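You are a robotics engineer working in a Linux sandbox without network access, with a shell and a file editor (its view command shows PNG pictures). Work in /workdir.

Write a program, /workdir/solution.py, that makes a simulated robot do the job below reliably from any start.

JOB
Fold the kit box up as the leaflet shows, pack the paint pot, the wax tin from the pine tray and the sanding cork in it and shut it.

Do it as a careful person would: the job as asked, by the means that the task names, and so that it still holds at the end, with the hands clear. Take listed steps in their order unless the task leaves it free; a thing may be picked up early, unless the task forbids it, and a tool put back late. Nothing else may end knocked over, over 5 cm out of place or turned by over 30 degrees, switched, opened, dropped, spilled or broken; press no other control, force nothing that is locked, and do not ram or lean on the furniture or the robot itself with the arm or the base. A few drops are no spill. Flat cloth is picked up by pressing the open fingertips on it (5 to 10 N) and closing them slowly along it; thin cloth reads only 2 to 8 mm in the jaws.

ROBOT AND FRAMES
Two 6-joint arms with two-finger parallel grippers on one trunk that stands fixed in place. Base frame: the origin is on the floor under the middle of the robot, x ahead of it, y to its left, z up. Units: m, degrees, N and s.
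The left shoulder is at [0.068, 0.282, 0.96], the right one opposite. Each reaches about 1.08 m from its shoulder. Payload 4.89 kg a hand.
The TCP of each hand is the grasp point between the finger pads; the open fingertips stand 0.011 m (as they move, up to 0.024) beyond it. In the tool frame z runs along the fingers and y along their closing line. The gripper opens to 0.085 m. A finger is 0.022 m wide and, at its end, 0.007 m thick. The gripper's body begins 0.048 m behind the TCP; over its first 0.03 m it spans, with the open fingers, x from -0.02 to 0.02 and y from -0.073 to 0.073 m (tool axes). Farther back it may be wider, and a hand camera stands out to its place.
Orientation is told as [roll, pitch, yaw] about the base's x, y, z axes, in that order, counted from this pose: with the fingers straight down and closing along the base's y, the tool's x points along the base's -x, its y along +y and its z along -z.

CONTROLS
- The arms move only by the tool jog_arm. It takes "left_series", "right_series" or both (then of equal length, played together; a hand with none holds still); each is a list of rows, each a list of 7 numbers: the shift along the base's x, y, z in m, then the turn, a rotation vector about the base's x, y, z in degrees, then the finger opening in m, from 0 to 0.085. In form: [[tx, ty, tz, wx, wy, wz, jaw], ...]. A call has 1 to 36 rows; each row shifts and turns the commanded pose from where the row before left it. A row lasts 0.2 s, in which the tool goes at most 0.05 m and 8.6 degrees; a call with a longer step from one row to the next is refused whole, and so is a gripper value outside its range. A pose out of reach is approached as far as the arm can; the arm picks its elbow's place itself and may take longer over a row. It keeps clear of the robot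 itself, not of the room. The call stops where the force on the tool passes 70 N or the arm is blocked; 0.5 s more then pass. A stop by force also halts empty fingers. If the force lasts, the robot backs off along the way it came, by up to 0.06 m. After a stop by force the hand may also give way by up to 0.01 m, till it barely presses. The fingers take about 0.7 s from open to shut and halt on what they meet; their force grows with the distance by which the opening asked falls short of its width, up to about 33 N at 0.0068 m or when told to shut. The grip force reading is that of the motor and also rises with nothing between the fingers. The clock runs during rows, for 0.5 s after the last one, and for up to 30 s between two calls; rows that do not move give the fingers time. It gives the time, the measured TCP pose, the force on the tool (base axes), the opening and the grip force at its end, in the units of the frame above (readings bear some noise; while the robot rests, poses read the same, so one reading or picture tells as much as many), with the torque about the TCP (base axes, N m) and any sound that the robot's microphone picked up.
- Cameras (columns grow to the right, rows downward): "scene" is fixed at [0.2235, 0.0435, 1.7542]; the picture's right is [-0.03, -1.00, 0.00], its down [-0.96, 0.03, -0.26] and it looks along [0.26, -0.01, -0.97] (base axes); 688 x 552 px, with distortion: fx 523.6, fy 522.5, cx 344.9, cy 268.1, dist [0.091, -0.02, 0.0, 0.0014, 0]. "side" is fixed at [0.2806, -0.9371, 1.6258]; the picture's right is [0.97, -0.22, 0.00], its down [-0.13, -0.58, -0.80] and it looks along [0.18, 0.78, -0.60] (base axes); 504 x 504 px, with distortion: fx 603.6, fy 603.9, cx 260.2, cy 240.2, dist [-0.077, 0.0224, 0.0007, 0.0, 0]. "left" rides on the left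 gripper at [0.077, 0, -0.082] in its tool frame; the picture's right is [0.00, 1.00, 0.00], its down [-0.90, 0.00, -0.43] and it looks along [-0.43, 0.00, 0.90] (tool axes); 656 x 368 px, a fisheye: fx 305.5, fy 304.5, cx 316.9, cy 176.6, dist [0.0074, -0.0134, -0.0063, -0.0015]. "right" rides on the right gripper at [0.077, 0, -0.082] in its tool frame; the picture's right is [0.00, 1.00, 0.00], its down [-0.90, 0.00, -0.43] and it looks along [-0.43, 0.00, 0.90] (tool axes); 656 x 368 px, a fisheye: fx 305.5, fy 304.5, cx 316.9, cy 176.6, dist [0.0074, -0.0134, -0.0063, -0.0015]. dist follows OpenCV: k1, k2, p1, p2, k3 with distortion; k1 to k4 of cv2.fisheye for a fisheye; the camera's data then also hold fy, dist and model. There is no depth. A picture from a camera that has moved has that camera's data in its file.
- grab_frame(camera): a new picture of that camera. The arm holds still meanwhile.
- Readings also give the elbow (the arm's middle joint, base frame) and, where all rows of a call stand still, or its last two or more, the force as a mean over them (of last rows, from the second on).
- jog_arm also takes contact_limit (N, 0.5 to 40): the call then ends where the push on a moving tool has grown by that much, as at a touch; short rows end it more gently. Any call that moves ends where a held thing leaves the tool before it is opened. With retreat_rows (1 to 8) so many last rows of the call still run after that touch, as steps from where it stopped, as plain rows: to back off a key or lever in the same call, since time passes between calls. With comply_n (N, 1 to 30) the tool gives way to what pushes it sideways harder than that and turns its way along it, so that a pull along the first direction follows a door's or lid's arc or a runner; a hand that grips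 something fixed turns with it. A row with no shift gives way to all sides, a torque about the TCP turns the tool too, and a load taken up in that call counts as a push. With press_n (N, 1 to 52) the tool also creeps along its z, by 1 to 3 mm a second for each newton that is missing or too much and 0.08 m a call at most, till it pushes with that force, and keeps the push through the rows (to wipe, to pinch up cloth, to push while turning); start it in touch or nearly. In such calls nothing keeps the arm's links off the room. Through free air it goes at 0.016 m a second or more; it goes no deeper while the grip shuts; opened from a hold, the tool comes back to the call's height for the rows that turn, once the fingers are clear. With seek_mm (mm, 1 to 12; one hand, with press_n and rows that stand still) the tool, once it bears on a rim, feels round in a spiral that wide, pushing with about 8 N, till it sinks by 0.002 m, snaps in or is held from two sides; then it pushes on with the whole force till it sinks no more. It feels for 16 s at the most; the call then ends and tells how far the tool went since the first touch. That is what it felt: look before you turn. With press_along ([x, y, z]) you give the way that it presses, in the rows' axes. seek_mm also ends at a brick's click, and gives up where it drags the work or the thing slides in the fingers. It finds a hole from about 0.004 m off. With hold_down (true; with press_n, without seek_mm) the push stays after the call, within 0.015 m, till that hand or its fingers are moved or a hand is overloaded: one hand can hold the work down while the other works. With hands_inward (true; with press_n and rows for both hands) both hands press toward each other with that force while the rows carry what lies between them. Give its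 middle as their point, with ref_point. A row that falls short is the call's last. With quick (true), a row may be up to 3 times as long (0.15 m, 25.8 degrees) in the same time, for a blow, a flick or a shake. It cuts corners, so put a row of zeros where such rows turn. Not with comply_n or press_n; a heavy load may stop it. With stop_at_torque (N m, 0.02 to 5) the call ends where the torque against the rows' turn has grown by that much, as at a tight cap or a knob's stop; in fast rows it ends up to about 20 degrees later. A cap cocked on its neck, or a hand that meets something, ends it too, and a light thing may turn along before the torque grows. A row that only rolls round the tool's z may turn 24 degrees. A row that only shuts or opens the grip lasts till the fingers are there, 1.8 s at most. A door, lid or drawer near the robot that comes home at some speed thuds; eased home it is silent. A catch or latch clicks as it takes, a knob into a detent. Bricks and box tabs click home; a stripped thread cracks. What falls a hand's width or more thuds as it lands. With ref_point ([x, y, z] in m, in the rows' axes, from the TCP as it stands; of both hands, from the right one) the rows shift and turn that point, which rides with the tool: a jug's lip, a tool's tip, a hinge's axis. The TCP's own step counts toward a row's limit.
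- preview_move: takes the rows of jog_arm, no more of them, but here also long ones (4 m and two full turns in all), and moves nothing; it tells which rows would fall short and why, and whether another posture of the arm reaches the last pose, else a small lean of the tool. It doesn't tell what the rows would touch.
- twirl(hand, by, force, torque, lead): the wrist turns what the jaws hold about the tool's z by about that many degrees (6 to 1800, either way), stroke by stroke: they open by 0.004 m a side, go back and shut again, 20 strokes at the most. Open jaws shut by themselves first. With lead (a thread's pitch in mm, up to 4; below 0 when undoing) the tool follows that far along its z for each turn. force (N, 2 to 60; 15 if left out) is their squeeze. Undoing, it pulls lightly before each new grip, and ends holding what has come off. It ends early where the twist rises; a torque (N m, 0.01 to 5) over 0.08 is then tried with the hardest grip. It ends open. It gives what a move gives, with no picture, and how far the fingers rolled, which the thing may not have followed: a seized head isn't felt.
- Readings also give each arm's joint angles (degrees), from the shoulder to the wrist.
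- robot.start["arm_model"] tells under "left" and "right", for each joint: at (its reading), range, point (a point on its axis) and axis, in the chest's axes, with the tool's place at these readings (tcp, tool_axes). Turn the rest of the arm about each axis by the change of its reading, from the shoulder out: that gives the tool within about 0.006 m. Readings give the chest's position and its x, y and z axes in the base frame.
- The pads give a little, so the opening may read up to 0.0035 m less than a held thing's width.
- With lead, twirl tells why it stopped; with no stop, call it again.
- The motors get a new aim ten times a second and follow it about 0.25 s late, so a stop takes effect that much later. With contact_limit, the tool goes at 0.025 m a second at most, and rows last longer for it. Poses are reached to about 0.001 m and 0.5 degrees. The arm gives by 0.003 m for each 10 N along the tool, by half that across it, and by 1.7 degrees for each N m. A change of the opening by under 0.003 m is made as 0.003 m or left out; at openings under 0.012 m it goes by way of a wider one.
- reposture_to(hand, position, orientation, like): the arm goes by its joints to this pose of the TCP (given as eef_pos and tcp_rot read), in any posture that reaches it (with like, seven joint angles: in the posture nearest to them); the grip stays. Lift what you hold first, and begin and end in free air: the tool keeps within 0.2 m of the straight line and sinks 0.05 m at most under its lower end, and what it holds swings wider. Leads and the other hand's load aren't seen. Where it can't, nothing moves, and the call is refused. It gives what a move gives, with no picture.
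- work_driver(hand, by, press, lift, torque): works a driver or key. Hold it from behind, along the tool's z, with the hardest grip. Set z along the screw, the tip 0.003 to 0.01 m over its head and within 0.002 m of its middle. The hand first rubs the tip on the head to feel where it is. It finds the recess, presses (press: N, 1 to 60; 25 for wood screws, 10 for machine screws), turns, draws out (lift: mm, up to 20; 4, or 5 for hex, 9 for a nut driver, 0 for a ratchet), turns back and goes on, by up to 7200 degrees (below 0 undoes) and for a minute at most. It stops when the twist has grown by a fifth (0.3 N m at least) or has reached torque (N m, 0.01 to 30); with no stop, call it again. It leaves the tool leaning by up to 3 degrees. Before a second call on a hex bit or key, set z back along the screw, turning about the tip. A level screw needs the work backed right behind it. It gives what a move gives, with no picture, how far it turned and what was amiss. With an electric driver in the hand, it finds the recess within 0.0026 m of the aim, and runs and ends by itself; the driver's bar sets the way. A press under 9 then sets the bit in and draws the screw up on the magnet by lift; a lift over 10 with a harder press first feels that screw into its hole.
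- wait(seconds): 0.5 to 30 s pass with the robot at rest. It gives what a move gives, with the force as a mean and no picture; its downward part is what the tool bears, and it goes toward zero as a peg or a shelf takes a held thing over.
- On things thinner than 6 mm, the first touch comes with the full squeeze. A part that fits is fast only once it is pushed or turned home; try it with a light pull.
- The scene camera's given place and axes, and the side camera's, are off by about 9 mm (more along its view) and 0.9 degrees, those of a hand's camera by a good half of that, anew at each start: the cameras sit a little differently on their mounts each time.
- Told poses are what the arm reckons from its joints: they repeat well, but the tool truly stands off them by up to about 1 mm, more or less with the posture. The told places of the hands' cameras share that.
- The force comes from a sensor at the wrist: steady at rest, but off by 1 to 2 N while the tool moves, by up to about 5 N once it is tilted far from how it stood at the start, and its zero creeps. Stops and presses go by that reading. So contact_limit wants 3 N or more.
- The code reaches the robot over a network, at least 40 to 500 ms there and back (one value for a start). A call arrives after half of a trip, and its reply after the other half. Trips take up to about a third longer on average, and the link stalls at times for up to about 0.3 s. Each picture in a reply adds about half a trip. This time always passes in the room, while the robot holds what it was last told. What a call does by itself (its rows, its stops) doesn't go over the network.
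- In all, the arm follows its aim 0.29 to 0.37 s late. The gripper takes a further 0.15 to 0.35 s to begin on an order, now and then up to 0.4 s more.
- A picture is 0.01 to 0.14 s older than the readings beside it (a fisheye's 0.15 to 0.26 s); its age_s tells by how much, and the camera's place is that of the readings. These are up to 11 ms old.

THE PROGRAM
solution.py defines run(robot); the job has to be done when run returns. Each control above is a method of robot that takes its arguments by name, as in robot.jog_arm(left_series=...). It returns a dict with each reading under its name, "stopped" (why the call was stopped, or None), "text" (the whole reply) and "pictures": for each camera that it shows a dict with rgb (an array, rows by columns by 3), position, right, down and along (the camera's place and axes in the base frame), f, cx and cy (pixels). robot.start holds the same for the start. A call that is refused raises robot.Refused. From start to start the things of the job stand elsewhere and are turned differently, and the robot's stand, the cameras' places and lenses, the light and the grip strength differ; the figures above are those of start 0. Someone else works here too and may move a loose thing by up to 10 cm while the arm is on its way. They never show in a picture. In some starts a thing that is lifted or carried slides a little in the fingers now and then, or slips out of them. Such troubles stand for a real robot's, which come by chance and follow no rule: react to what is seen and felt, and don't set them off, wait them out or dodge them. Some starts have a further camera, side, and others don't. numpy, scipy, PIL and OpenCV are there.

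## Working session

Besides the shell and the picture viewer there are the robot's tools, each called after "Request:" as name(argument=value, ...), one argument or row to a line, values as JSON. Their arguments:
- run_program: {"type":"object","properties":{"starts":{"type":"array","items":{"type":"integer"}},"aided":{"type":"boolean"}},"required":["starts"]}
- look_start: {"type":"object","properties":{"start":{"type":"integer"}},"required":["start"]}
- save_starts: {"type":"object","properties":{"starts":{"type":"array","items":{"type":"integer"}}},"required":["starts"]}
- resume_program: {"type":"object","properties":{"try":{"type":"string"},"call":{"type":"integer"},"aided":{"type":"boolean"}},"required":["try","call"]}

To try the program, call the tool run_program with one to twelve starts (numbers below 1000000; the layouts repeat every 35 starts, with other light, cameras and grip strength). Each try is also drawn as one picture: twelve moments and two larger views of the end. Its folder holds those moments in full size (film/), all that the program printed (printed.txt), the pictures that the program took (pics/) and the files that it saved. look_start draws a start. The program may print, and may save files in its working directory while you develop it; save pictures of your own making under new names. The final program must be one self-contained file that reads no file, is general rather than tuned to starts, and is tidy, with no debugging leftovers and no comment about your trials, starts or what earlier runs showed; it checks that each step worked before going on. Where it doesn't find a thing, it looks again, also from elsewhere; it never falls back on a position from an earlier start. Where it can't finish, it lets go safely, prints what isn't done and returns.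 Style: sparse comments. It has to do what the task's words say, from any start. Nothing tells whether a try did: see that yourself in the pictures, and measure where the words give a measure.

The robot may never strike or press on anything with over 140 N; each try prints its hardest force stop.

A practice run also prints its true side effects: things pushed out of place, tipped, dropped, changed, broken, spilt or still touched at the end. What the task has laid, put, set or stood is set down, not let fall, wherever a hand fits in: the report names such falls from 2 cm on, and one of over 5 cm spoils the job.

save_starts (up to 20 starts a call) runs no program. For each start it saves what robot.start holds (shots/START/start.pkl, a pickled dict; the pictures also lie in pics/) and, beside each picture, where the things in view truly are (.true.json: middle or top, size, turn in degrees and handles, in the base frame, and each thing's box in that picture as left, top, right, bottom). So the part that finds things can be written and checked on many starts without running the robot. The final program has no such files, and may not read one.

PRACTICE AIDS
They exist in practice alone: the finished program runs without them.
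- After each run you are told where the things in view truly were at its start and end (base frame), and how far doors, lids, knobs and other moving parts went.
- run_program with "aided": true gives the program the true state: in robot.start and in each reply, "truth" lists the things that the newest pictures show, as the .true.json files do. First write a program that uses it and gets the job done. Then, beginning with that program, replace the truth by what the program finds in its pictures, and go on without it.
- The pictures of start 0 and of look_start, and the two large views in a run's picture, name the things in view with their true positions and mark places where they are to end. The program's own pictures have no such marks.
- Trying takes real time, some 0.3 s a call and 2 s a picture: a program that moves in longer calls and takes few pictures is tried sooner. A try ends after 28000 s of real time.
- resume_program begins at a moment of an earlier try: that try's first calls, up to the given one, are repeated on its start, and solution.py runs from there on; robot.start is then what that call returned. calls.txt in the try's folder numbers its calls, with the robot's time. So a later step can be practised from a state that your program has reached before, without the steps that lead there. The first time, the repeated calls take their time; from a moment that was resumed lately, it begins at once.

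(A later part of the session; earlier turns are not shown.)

Request:
run_program(
  starts=[13,10,4,30,31,34],
  aided=true,
)

```text
start 13: the program ran to its end; ended at 895 s after 483 calls; force stops 0; side effects: none; picture: runs/049_start13/film.png
truly, at the start (base frame, m): kit box middle [0.451, 0.09, 0.741], turned -52.0 degrees; paint pot middle [0.482, -0.134, 0.758], turned 78.0 degrees; kit box inside top [0.452, 0.091, 0.742], turned -52.0 degrees; wax tin middle [0.408, -0.118, 0.755], turned 78.0 degrees; sanding cork middle [0.332, -0.101, 0.755], turned 78.0 degrees; kit box back wall middle [0.527, 0.149, 0.741], turned to -0.0 degrees (shut 90.0, open 0.0); kit box lid middle [0.6, 0.206, 0.741], turned to 0.0 degrees (shut 90.0, open 0.0); kit box left back ear middle [0.459, 0.236, 0.741], turned to -0.0 degrees (shut 90.0, open 0.0); kit box left lid wing middle [0.542, 0.287, 0.741], turned to -0.0 degrees (shut 90.0, open 0.0); kit box right back ear middle [0.594, 0.062, 0.741], turned to 0.0 degrees (shut 90.0, open 0.0); kit box right lid wing middle [0.664, 0.129, 0.741], turned to 0.0 degrees (shut 90.0, open 0.0); kit box left side middle [0.384, 0.178, 0.741], turned to -0.0 degrees (shut 90.0, open 0.0); kit box lid flap middle [0.67, 0.26, 0.741], turned to -0.0 degrees (shut 90.0, open 0.0); kit box right side middle [0.518, 0.003, 0.741], turned to -0.0 degrees (shut 90.0, open 0.0); kit box front wall middle [0.375, 0.032, 0.741], turned to -0.0 degrees (shut 90.0, open 0.0); kit box left front ear middle [0.308, 0.118, 0.741], turned to -0.0 degrees (shut 90.0, open 0.0)
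truly, at the end (base frame, m): kit box middle [0.432, 0.174, 0.741], turned -180.0 degrees; paint pot middle [0.465, 0.206, 0.754], turned -12.0 degrees; kit box inside top [0.432, 0.173, 0.742], turned -180.0 degrees; wax tin middle [0.462, 0.141, 0.752], turned -12.0 degrees; sanding cork middle [0.402, 0.173, 0.752], turned -90.0 degrees; kit box wall top middle [0.431, 0.242, 0.794], turned to 84.1 degrees (shut 90.0, open 0.0); kit box lid flap middle [0.432, 0.236, 0.773], turned to 88.2 degrees (shut 90.0, open 0.0); kit box front wall middle [0.431, 0.244, 0.768], turned to 89.5 degrees (shut 90.0, open 0.0); kit box inner wall middle [0.432, 0.239, 0.768], turned to 95.1 degrees (shut 90.0, open 0.0); kit box right front ear middle [0.377, 0.242, 0.768], turned to 89.6 degrees (shut 90.0, open 0.0); kit box left front ear middle [0.486, 0.242, 0.768], turned to 89.6 degrees (shut 90.0, open 0.0); kit box lid middle [0.432, 0.169, 0.795], turned to 91.5 degrees (shut 90.0, open 0.0); kit box right lid wing middle [0.351, 0.172, 0.775], turned to 88.0 degrees (shut 90.0, open 0.0); kit box left lid wing middle [0.512, 0.173, 0.775], turned to 88.0 degrees (shut 90.0, open 0.0); kit box right side middle [0.348, 0.174, 0.768], turned to 89.2 degrees (shut 90.0, open 0.0); kit box left side middle [0.516, 0.175, 0.768], turned to 89.2 degrees (shut 90.0, open 0.0)
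truly, parts that move: kit box back wall turns from 90 (shut) to 0 (open) degrees: -0 at the start, -0.4 to 90.5 on the way, 87.7 at the end; kit box lid turns from 90 (shut) to 0 (open) degrees: 0 at the start, -2.3 to 91.5 on the way, 91.5 at the end; kit box left back ear turns from 90 (shut) to 0 (open) degrees: -0 at the start, -13 to 153.1 on the way, 89.5 at the end; kit box left lid wing turns from 90 (shut) to 0 (open) degrees: -0 at the start, -0 to 145.5 on the way, 88 at the end; kit box right back ear turns from 90 (shut) to 0 (open) degrees: 0 at the start, -14.4 to 153.5 on the way, 89.5 at the end; kit box right lid wing turns from 90 (shut) to 0 (open) degrees: 0 at the start, 0 to 147.5 on the way, 88 at the end; kit box left side turns from 90 (shut) to 0 (open) degrees: -0 at the start, -0 to 144.1 on the way, 89.2 at the end; kit box lid flap turns from 90 (shut) to 0 (open) degrees: -0 at the start, -0 to 109.2 on the way, 88.2 at the end
The box is folded, packed and shut.

start 10: the program ran to its end; ended at 911 s after 495 calls; force stops 0; side effects: none; picture: runs/049_start10/film.png
truly, at the start (base frame, m): kit box middle [0.445, 0.217, 0.741], turned -57.0 degrees; paint pot middle [0.295, -0.129, 0.756], turned -44.0 degrees; kit box inside top [0.446, 0.218, 0.742], turned -57.0 degrees; wax tin middle [0.348, -0.075, 0.754], turned -44.0 degrees; sanding cork middle [0.403, -0.019, 0.754], turned -44.0 degrees; kit box lid middle [0.603, 0.321, 0.741], turned to 0.0 degrees (shut 90.0, open 0.0); kit box back wall middle [0.525, 0.27, 0.741], turned to -0.0 degrees (shut 90.0, open 0.0); kit box right lid wing middle [0.661, 0.239, 0.741], turned to 0.0 degrees (shut 90.0, open 0.0); kit box right back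 ear middle [0.585, 0.178, 0.741], turned to 0.0 degrees (shut 90.0, open 0.0); kit box left lid wing middle [0.551, 0.406, 0.741], turned to 0.0 degrees (shut 90.0, open 0.0); pine tray middle [0.35, -0.074, 0.746], turned -44.0 degrees; kit box lid flap middle [0.677, 0.369, 0.741], turned to 0.0 degrees (shut 90.0, open 0.0); kit box left back ear middle [0.465, 0.361, 0.741], turned to 0.0 degrees (shut 90.0, open 0.0); kit box right front ear middle [0.425, 0.072, 0.741], turned to -0.0 degrees (shut 90.0, open 0.0); kit box right side middle [0.505, 0.125, 0.741], turned to -0.0 degrees (shut 90.0, open 0.0); kit box left side middle [0.385, 0.309, 0.741], turned to -0.0 degrees (shut 90.0, open 0.0)
truly, at the end (base frame, m): kit box middle [0.432, 0.174, 0.741], turned 180.0 degrees; paint pot middle [0.465, 0.203, 0.754], turned -145.0 degrees; kit box inside top [0.432, 0.173, 0.742], turned 180.0 degrees; wax tin middle [0.463, 0.143, 0.752], turned -144.0 degrees; sanding cork middle [0.401, 0.174, 0.752], turned -91.0 degrees; kit box wall top middle [0.432, 0.242, 0.794], turned to 84.7 degrees (shut 90.0, open 0.0); kit box lid flap middle [0.432, 0.236, 0.772], turned to 87.9 degrees (shut 90.0, open 0.0); kit box front wall middle [0.432, 0.244, 0.768], turned to 89.5 degrees (shut 90.0, open 0.0); kit box inner wall middle [0.432, 0.239, 0.768], turned to 94.5 degrees (shut 90.0, open 0.0); kit box right front ear middle [0.378, 0.242, 0.768], turned to 89.6 degrees (shut 90.0, open 0.0); kit box left front ear middle [0.487, 0.242, 0.768], turned to 89.6 degrees (shut 90.0, open 0.0); kit box lid middle [0.432, 0.169, 0.794], turned to 91.9 degrees (shut 90.0, open 0.0); kit box right lid wing middle [0.351, 0.173, 0.774], turned to 88.0 degrees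 (shut 90.0, open 0.0); kit box left lid wing middle [0.513, 0.172, 0.774], turned to 88.0 degrees (shut 90.0, open 0.0); kit box right side middle [0.348, 0.175, 0.768], turned to 89.2 degrees (shut 90.0, open 0.0); kit box left side middle [0.516, 0.174, 0.768], turned to 89.2 degrees (shut 90.0, open 0.0)
truly, parts that move: kit box lid turns from 90 (shut) to 0 (open) degrees: 0 at the start, -2.7 to 91.9 on the way, 91.9 at the end; kit box back wall turns from 90 (shut) to 0 (open) degrees: -0 at the start, -0.3 to 90.5 on the way, 87.7 at the end; kit box right lid wing turns from 90 (shut) to 0 (open) degrees: 0 at the start, 0 to 149.7 on the way, 88 at the end; kit box right back ear turns from 90 (shut) to 0 (open) degrees: 0 at the start, -23.2 to 154 on the way, 89.5 at the end; kit box left lid wing turns from 90 (shut) to 0 (open) degrees: 0 at the start, 0 to 148 on the way, 88 at the end; kit box lid flap turns from 90 (shut) to 0 (open) degrees: 0 at the start, 0 to 108.5 on the way, 87.9 at the end; kit box left back ear turns from 90 (shut) to 0 (open) degrees: 0 at the start, -21.6 to 153.1 on the way, 89.5 at the end; kit box right front ear turns from 90 (shut) to 0 (open) degrees: -0 at the start, -23.2 to 155.8 on the way, 89.6 at the end
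The box is folded, packed and shut.

start 4: the program ran to its end; ended at 857 s after 484 calls; force stops 0; side effects: none; picture: runs/049_start4/film.png
truly, at the start (base frame, m): kit box middle [0.503, 0.168, 0.741], turned -77.0 degrees; paint pot middle [0.32, -0.146, 0.756], turned -53.0 degrees; kit box inside top [0.504, 0.168, 0.742], turned -77.0 degrees; wax tin middle [0.381, -0.1, 0.754], turned -53.0 degrees; sanding cork middle [0.443, -0.053, 0.754], turned -53.0 degrees; kit box left lid wing middle [0.669, 0.308, 0.741], turned to 0.0 degrees (shut 90.0, open 0.0); kit box left back ear middle [0.572, 0.296, 0.741], turned to 0.0 degrees (shut 90.0, open 0.0); kit box lid middle [0.687, 0.209, 0.741], turned to 0.0 degrees (shut 90.0, open 0.0); kit box lid flap middle [0.774, 0.229, 0.741], turned to 0.0 degrees (shut 90.0, open 0.0); kit box back wall middle [0.597, 0.189, 0.741], turned to -0.0 degrees (shut 90.0, open 0.0); yellow t-shirt middle [0.939, 0.357, 0.775], its own corners (two of the hem, then the upper outer ends) [[0.963, 0.297, 0.741], [0.916, 0.347, 0.741], [0.949, 0.462, 0.741], [0.978, 0.381, 0.741]], the middle of its top edge [0.96, 0.372, 0.817], 17% lying open; kit box left side middle [0.479, 0.275, 0.741], turned to -0.0 degrees (shut 90.0, open 0.0); kit box right lid wing middle [0.713, 0.112, 0.741], turned to 0.0 degrees (shut 90.0, open 0.0); kit box right back ear middle [0.621, 0.082, 0.741], turned to 0.0 degrees (shut 90.0, open 0.0); kit box left front ear middle [0.385, 0.254, 0.741], turned to -0.0 degrees (shut 90.0, open 0.0); kit box right side middle [0.527, 0.061, 0.741], turned to -0.0 degrees (shut 90.0, open 0.0)
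truly, at the end (base frame, m): kit box middle [0.431, 0.174, 0.741], turned 180.0 degrees; paint pot middle [0.463, 0.203, 0.754], turned -148.0 degrees; kit box inside top [0.431, 0.172, 0.742], turned 180.0 degrees; wax tin middle [0.459, 0.141, 0.752], turned -149.0 degrees; sanding cork middle [0.397, 0.175, 0.752], turned -90.0 degrees; kit box wall top middle [0.431, 0.241, 0.794], turned to 86.6 degrees (shut 90.0, open 0.0); kit box front wall middle [0.431, 0.243, 0.768], turned to 89.5 degrees (shut 90.0, open 0.0); kit box inner wall middle [0.431, 0.238, 0.768], turned to 92.6 degrees (shut 90.0, open 0.0); kit box lid flap middle [0.431, 0.235, 0.769], turned to 86.7 degrees (shut 90.0, open 0.0); kit box right front ear middle [0.377, 0.241, 0.768], turned to 89.6 degrees (shut 90.0, open 0.0); kit box left front ear middle [0.486, 0.241, 0.768], turned to 89.6 degrees (shut 90.0, open 0.0); kit box lid middle [0.431, 0.168, 0.793], turned to 93.2 degrees (shut 90.0, open 0.0); kit box right lid wing middle [0.35, 0.171, 0.772], turned to 88.0 degrees (shut 90.0, open 0.0); kit box left lid wing middle [0.512, 0.171, 0.772], turned to 88.0 degrees (shut 90.0, open 0.0); kit box right side middle [0.347, 0.174, 0.768], turned to 89.4 degrees (shut 90.0, open 0.0); kit box left side middle [0.515, 0.173, 0.768], turned to 89.4 degrees (shut 90.0, open 0.0)
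truly, parts that move: kit box left lid wing turns from 90 (shut) to 0 (open) degrees: 0 at the start, 0 to 148.2 on the way, 88 at the end; kit box left back ear turns from 90 (shut) to 0 (open) degrees: 0 at the start, -18.8 to 154.4 on the way, 89.5 at the end; kit box lid turns from 90 (shut) to 0 (open) degrees: 0 at the start, -2.2 to 93.2 on the way, 93.2 at the end; kit box lid flap turns from 90 (shut) to 0 (open) degrees: 0 at the start, 0 to 109.6 on the way, 86.7 at the end; kit box back wall turns from 90 (shut) to 0 (open) degrees: -0 at the start, -0.2 to 90.5 on the way, 87.8 at the end; kit box left side turns from 90 (shut) to 0 (open) degrees: -0 at the start, -0 to 145.9 on the way, 89.4 at the end; kit box right lid wing turns from 90 (shut) to 0 (open) degrees: 0 at the start, 0 to 147.2 on the way, 88 at the end; kit box right back ear turns from 90 (shut) to 0 (open) degrees: 0 at the start, -20 to 155 on the way, 89.5 at the end
The box is folded, packed and shut.

start 30: the program ran to its end; ended at 950 s after 502 calls; force stops 0; side effects: none; picture: runs/049_start30/film.png
truly, at the start (base frame, m): kit box middle [0.524, 0.286, 0.741], turned -51.0 degrees; paint pot middle [0.44, -0.039, 0.756], turned -110.0 degrees; kit box inside top [0.525, 0.287, 0.742], turned -51.0 degrees; wax tin middle [0.511, -0.066, 0.754], turned -110.0 degrees; sanding cork middle [0.584, -0.093, 0.754], turned -110.0 degrees; kit box left back ear middle [0.53, 0.431, 0.741], turned to 0.0 degrees (shut 90.0, open 0.0); kit box left side middle [0.455, 0.372, 0.741], turned to -0.0 degrees (shut 90.0, open 0.0); kit box back wall middle [0.599, 0.346, 0.741], turned to -0.0 degrees (shut 90.0, open 0.0); kit box left lid wing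 middle [0.611, 0.485, 0.741], turned to 0.0 degrees (shut 90.0, open 0.0); kit box lid middle [0.671, 0.404, 0.741], turned to 0.0 degrees (shut 90.0, open 0.0); kit box left front ear middle [0.38, 0.311, 0.741], turned to -0.0 degrees (shut 90.0, open 0.0); kit box front wall middle [0.449, 0.226, 0.741], turned to -0.0 degrees (shut 90.0, open 0.0); kit box right back ear middle [0.667, 0.26, 0.741], turned to 0.0 degrees (shut 90.0, open 0.0); kit box right side middle [0.593, 0.2, 0.741], turned to -0.0 degrees (shut 90.0, open 0.0); pine tray middle [0.513, -0.067, 0.746], turned -110.0 degrees; kit box wall top middle [0.426, 0.208, 0.741], turned to -0.0 degrees (shut 90.0, open 0.0)
truly, at the end (base frame, m): kit box middle [0.429, 0.175, 0.741], turned -180.0 degrees; paint pot middle [0.458, 0.202, 0.754], turned 160.0 degrees; kit box inside top [0.429, 0.174, 0.742], turned -180.0 degrees; wax tin middle [0.458, 0.144, 0.752], turned 160.0 degrees; sanding cork middle [0.396, 0.173, 0.752], turned 90.0 degrees; kit box wall top middle [0.428, 0.243, 0.794], turned to 83.3 degrees (shut 90.0, open 0.0); kit box lid flap middle [0.428, 0.236, 0.773], turned to 88.3 degrees (shut 90.0, open 0.0); kit box front wall middle [0.428, 0.245, 0.768], turned to 89.5 degrees (shut 90.0, open 0.0); kit box inner wall middle [0.428, 0.24, 0.768], turned to 95.9 degrees (shut 90.0, open 0.0); kit box left front ear middle [0.483, 0.243, 0.768], turned to 89.6 degrees (shut 90.0, open 0.0); kit box right front ear middle [0.374, 0.242, 0.768], turned to 89.6 degrees (shut 90.0, open 0.0); kit box lid middle [0.429, 0.169, 0.795], turned to 91.5 degrees (shut 90.0, open 0.0); kit box left lid wing middle [0.509, 0.174, 0.775], turned to 88.0 degrees (shut 90.0, open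 0.0); kit box right lid wing middle [0.348, 0.173, 0.775], turned to 88.0 degrees (shut 90.0, open 0.0); kit box left side middle [0.512, 0.175, 0.768], turned to 89.2 degrees (shut 90.0, open 0.0); kit box right side middle [0.345, 0.174, 0.768], turned to 89.2 degrees (shut 90.0, open 0.0)
truly, parts that move: kit box left back ear turns from 90 (shut) to 0 (open) degrees: 0 at the start, -13.6 to 155.7 on the way, 89.5 at the end; kit box left side turns from 90 (shut) to 0 (open) degrees: -0 at the start, -0 to 144.4 on the way, 89.2 at the end; kit box back wall turns from 90 (shut) to 0 (open) degrees: -0 at the start, -0.1 to 90.5 on the way, 87.7 at the end; kit box left lid wing turns from 90 (shut) to 0 (open) degrees: 0 at the start, 0 to 144.3 on the way, 88 at the end; kit box lid turns from 90 (shut) to 0 (open) degrees: 0 at the start, -4.2 to 91.5 on the way, 91.5 at the end; kit box left front ear turns from 90 (shut) to 0 (open) degrees: -0 at the start, -13.6 to 155.9 on the way, 89.6 at the end; kit box front wall turns from 90 (shut) to 0 (open) degrees: -0 at the start, -0 to 90.6 on the way, 89.5 at the end; kit box right back ear turns from 90 (shut) to 0 (open) degrees: 0 at the start, -16.2 to 156.3 on the way, 89.5 at the end
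The box is folded, packed and shut.

start 31: the program ran to its end; ended at 898 s after 477 calls; force stops 0; side effects: none; picture: runs/049_start31/film.png
truly, at the start (base frame, m): kit box middle [0.441, 0.162, 0.741], turned -80.0 degrees; paint pot middle [0.32, -0.151, 0.756], turned -71.0 degrees; kit box inside top [0.442, 0.162, 0.742], turned -80.0 degrees; wax tin middle [0.392, -0.126, 0.754], turned -71.0 degrees; sanding cork middle [0.466, -0.1, 0.754], turned -71.0 degrees; kit box lid middle [0.627, 0.195, 0.741], turned to 0.0 degrees (shut 90.0, open 0.0); kit box left lid wing middle [0.612, 0.294, 0.741], turned to 0.0 degrees (shut 90.0, open 0.0); kit box back wall middle [0.536, 0.179, 0.741], turned to -0.0 degrees (shut 90.0, open 0.0); kit box left back ear middle [0.516, 0.287, 0.741], turned to 0.0 degrees (shut 90.0, open 0.0); kit box lid flap middle [0.714, 0.211, 0.741], turned to 0.0 degrees (shut 90.0, open 0.0); kit box right lid wing middle [0.648, 0.097, 0.741], turned to 0.0 degrees (shut 90.0, open 0.0); kit box right back ear middle [0.554, 0.071, 0.741], turned to 0.0 degrees (shut 90.0, open 0.0); kit box left side middle [0.422, 0.27, 0.741], turned to -0.0 degrees (shut 90.0, open 0.0); kit box right side middle [0.46, 0.053, 0.741], turned to -0.0 degrees (shut 90.0, open 0.0); yellow t-shirt middle [0.889, 0.307, 0.775], its own corners (two of the hem, then the upper outer ends) [[0.913, 0.247, 0.741], [0.866, 0.297, 0.741], [0.899, 0.412, 0.741], [0.928, 0.331, 0.741]], the middle of its top edge [0.91, 0.322, 0.817], 17% lying open; kit box front wall middle [0.346, 0.145, 0.741], turned to -0.0 degrees (shut 90.0, open 0.0)
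truly, at the end (base frame, m): kit box middle [0.43, 0.175, 0.741], turned -180.0 degrees; paint pot middle [0.461, 0.203, 0.754], turned -160.0 degrees; kit box inside top [0.43, 0.174, 0.742], turned -180.0 degrees; wax tin middle [0.461, 0.143, 0.752], turned -156.0 degrees; sanding cork middle [0.397, 0.174, 0.752], turned -90.0 degrees; kit box wall top middle [0.43, 0.243, 0.794], turned to 87.8 degrees (shut 90.0, open 0.0); kit box front wall middle [0.43, 0.245, 0.768], turned to 89.5 degrees (shut 90.0, open 0.0); kit box lid flap middle [0.43, 0.236, 0.771], turned to 87.5 degrees (shut 90.0, open 0.0); kit box inner wall middle [0.43, 0.24, 0.768], turned to 91.4 degrees (shut 90.0, open 0.0); kit box left front ear middle [0.484, 0.243, 0.768], turned to 89.6 degrees (shut 90.0, open 0.0); kit box right front ear middle [0.375, 0.242, 0.768], turned to 89.6 degrees (shut 90.0, open 0.0); kit box lid middle [0.43, 0.169, 0.794], turned to 92.3 degrees (shut 90.0, open 0.0); kit box left lid wing middle [0.511, 0.173, 0.774], turned to 88.0 degrees (shut 90.0, open 0.0); kit box right lid wing middle [0.349, 0.173, 0.774], turned to 88.0 degrees (shut 90.0, open 0.0); kit box left side middle [0.514, 0.175, 0.768], turned to 89.3 degrees (shut 90.0, open 0.0); kit box right side middle [0.346, 0.175, 0.768], turned to 89.3 degrees (shut 90.0, open 0.0)
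truly, parts that move: kit box lid turns from 90 (shut) to 0 (open) degrees: 0 at the start, -2.5 to 92.3 on the way, 92.3 at the end; kit box left lid wing turns from 90 (shut) to 0 (open) degrees: 0 at the start, 0 to 147 on the way, 88 at the end; kit box back wall turns from 90 (shut) to 0 (open) degrees: -0 at the start, -0.5 to 90.5 on the way, 87.7 at the end; kit box left back ear turns from 90 (shut) to 0 (open) degrees: 0 at the start, -21.8 to 154.2 on the way, 89.5 at the end; kit box lid flap turns from 90 (shut) to 0 (open) degrees: 0 at the start, 0 to 109.2 on the way, 87.5 at the end; kit box right lid wing turns from 90 (shut) to 0 (open) degrees: 0 at the start, 0 to 145.6 on the way, 88 at the end; kit box right back ear turns from 90 (shut) to 0 (open) degrees: 0 at the start, -19.9 to 154.1 on the way, 89.5 at the end; kit box left side turns from 90 (shut) to 0 (open) degrees: -0 at the start, -0 to 146.9 on the way, 89.3 at the end
The sanding cork left the fingers; looking for it.
The box is folded, packed and shut.

start 34: the program ran to its end; ended at 1000 s after 473 calls; force stops 0; side effects: none; picture: runs/049_start34/film.png
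truly, at the start (base frame, m): kit box middle [0.461, 0.175, 0.741], turned -76.0 degrees; paint pot middle [0.538, -0.092, 0.756], turned 111.0 degrees; kit box inside top [0.462, 0.175, 0.742], turned -76.0 degrees; wax tin middle [0.468, -0.12, 0.754], turned 111.0 degrees; sanding cork middle [0.395, -0.148, 0.754], turned 111.0 degrees; kit box left lid wing middle [0.623, 0.318, 0.741], turned to 0.0 degrees (shut 90.0, open 0.0); kit box lid middle [0.644, 0.22, 0.741], turned to 0.0 degrees (shut 90.0, open 0.0); kit box left back ear middle [0.527, 0.304, 0.741], turned to 0.0 degrees (shut 90.0, open 0.0); kit box lid flap middle [0.73, 0.241, 0.741], turned to 0.0 degrees (shut 90.0, open 0.0); kit box back wall middle [0.554, 0.198, 0.741], turned to -0.0 degrees (shut 90.0, open 0.0); kit box right lid wing middle [0.671, 0.123, 0.741], turned to 0.0 degrees (shut 90.0, open 0.0); kit box left side middle [0.434, 0.282, 0.741], turned to -0.0 degrees (shut 90.0, open 0.0); kit box right back ear middle [0.58, 0.091, 0.741], turned to 0.0 degrees (shut 90.0, open 0.0); pine tray middle [0.466, -0.12, 0.746], turned 111.0 degrees; kit box right side middle [0.487, 0.068, 0.741], turned to -0.0 degrees (shut 90.0, open 0.0); kit box left front ear middle [0.341, 0.258, 0.741], turned to -0.0 degrees (shut 90.0, open 0.0)
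truly, at the end (base frame, m): kit box middle [0.43, 0.173, 0.741], turned -180.0 degrees; paint pot middle [0.461, 0.202, 0.754], turned 22.0 degrees; kit box inside top [0.43, 0.172, 0.742], turned -180.0 degrees; wax tin middle [0.46, 0.141, 0.752], turned 22.0 degrees; sanding cork middle [0.398, 0.175, 0.752], turned 90.0 degrees; kit box wall top middle [0.43, 0.241, 0.794], turned to 84.5 degrees (shut 90.0, open 0.0); kit box lid flap middle [0.43, 0.234, 0.774], turned to 88.4 degrees (shut 90.0, open 0.0); kit box front wall middle [0.43, 0.243, 0.768], turned to 89.5 degrees (shut 90.0, open 0.0); kit box inner wall middle [0.43, 0.238, 0.768], turned to 94.7 degrees (shut 90.0, open 0.0); kit box left front ear middle [0.484, 0.241, 0.768], turned to 89.6 degrees (shut 90.0, open 0.0); kit box right front ear middle [0.375, 0.24, 0.768], turned to 89.6 degrees (shut 90.0, open 0.0); kit box lid middle [0.43, 0.168, 0.795], turned to 91.3 degrees (shut 90.0, open 0.0); kit box left lid wing middle [0.511, 0.172, 0.775], turned to 88.0 degrees (shut 90.0, open 0.0); kit box right lid wing middle [0.35, 0.171, 0.775], turned to 88.0 degrees (shut 90.0, open 0.0); kit box left side middle [0.514, 0.174, 0.768], turned to 89.2 degrees (shut 90.0, open 0.0); kit box right side middle [0.346, 0.173, 0.768], turned to 89.2 degrees (shut 90.0, open 0.0)
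truly, parts that move: kit box left lid wing turns from 90 (shut) to 0 (open) degrees: 0 at the start, 0 to 144 on the way, 88 at the end; kit box lid turns from 90 (shut) to 0 (open) degrees: 0 at the start, -1.8 to 91.3 on the way, 91.3 at the end; kit box left back ear turns from 90 (shut) to 0 (open) degrees: 0 at the start, -19.2 to 153.2 on the way, 89.5 at the end; kit box lid flap turns from 90 (shut) to 0 (open) degrees: 0 at the start, 0 to 109.9 on the way, 88.4 at the end; kit box back wall turns from 90 (shut) to 0 (open) degrees: -0 at the start, -1.5 to 90.5 on the way, 87.7 at the end; kit box right lid wing turns from 90 (shut) to 0 (open) degrees: 0 at the start, 0 to 144.5 on the way, 88 at the end; kit box left side turns from 90 (shut) to 0 (open) degrees: -0 at the start, -0 to 146 on the way, 89.2 at the end; kit box right back ear turns from 90 (shut) to 0 (open) degrees: 0 at the start, -16.3 to 154.8 on the way, 89.5 at the end
The box is folded, packed and shut.
```

```bash
cd /workdir; for s in 13 10 4 30 31 34; do echo "== $s"; grep -E "TROUBLE|heard|jog_arm|--" runs/049_start$s/log.txt | cut -c1-220; done; tail -25 runs/049_start31/log.txt | cut -c1-200
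```

```text
== 13
[6 8s] -- locate
[238 458s] jog_arm  ['heard: click, click']
== 10
[6 8s] -- locate
[254 486s] jog_arm  ['heard: click, click']
== 4
[6 8s] -- locate
[241 442s] jog_arm  ['heard: click, click']
== 30
[6 8s] -- locate
[257 500s] jog_arm  ['heard: click, click']
== 31
[6 8s] -- locate
[222 434s] jog_arm  ['heard: click, click']
== 34
[6 9s] -- locate
[229 499s] jog_arm  ['heard: click, click']
[331 617s] lookl 380,176,-0 err 0.2,-1.1,-0.3 wL=36(35)
[338 637s] lookl 380,176,-0 err -0.1,-1.0,-0.4 wL=88(86)
[338 637s] == crease_lid
[344 644s] lookr 380,177,-0 err 0.7,-0.3,-0.4
[359 680s] lookr 380,176,-0 err 0.9,-0.5,0.5 back=35(35)
[361 684s] == raise_back
[373 705s] pick paint pot [ 320.3 -151.5] true (array([ 320., -152.,  757.]), 0) open 45.6
[376 710s] lookr 380,177,-1 err 0.6,-0.1,0.2
[383 720s] lookr 380,177,-1 err 0.9,-0.3,0.4
[383 720s] is_packed paint pot [350.9 207.7] true (array([351., 209., 754.]), 0) open 85.1
[393 736s] pick wax tin [ 392.3 -126.5] true (array([ 392., -126.,  755.]), 0) open 52.1
[396 742s] lookr 380,177,-1 err 0.9,-0.1,0.2
[403 752s] lookr 380,177,-1 err 0.7,-0.1,0.3
[403 752s] is_packed wax tin [411.7 205.9] true (array([412., 207., 752.]), 0) open 85.1
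[413 767s] pick sanding cork [465.3 -99.5] true (array([ 466., -100.,  755.]), 0) open 45.2
[425 790s] pick sanding cork [388.1  20.7] true (array([389.,  20., 750.]), 0) open 44.8
[428 794s] lookr 380,177,-1 err 0.8,-0.3,0.4
[435 804s] lookr 380,177,-1 err 0.8,-0.1,0.3
[435 804s] is_packed sanding cork [379.8 143.9] true (array([380., 144., 752.]), 0) open 84.7
[435 804s] == pack
[441 814s] overl 378,176,-1 err -1.0,-0.8,0.5
[451 836s] overl 428,175,-90 err -1.8,-0.9,0.2
[455 842s] lookl 429,175,-90 err -1.2,-0.7,0.1
[476 894s] lookl 429,169,-90 err -1.3,-5.9,0.1 back=90(88) lid=91(92) flap=69(88)
[477 898s] == shut
```

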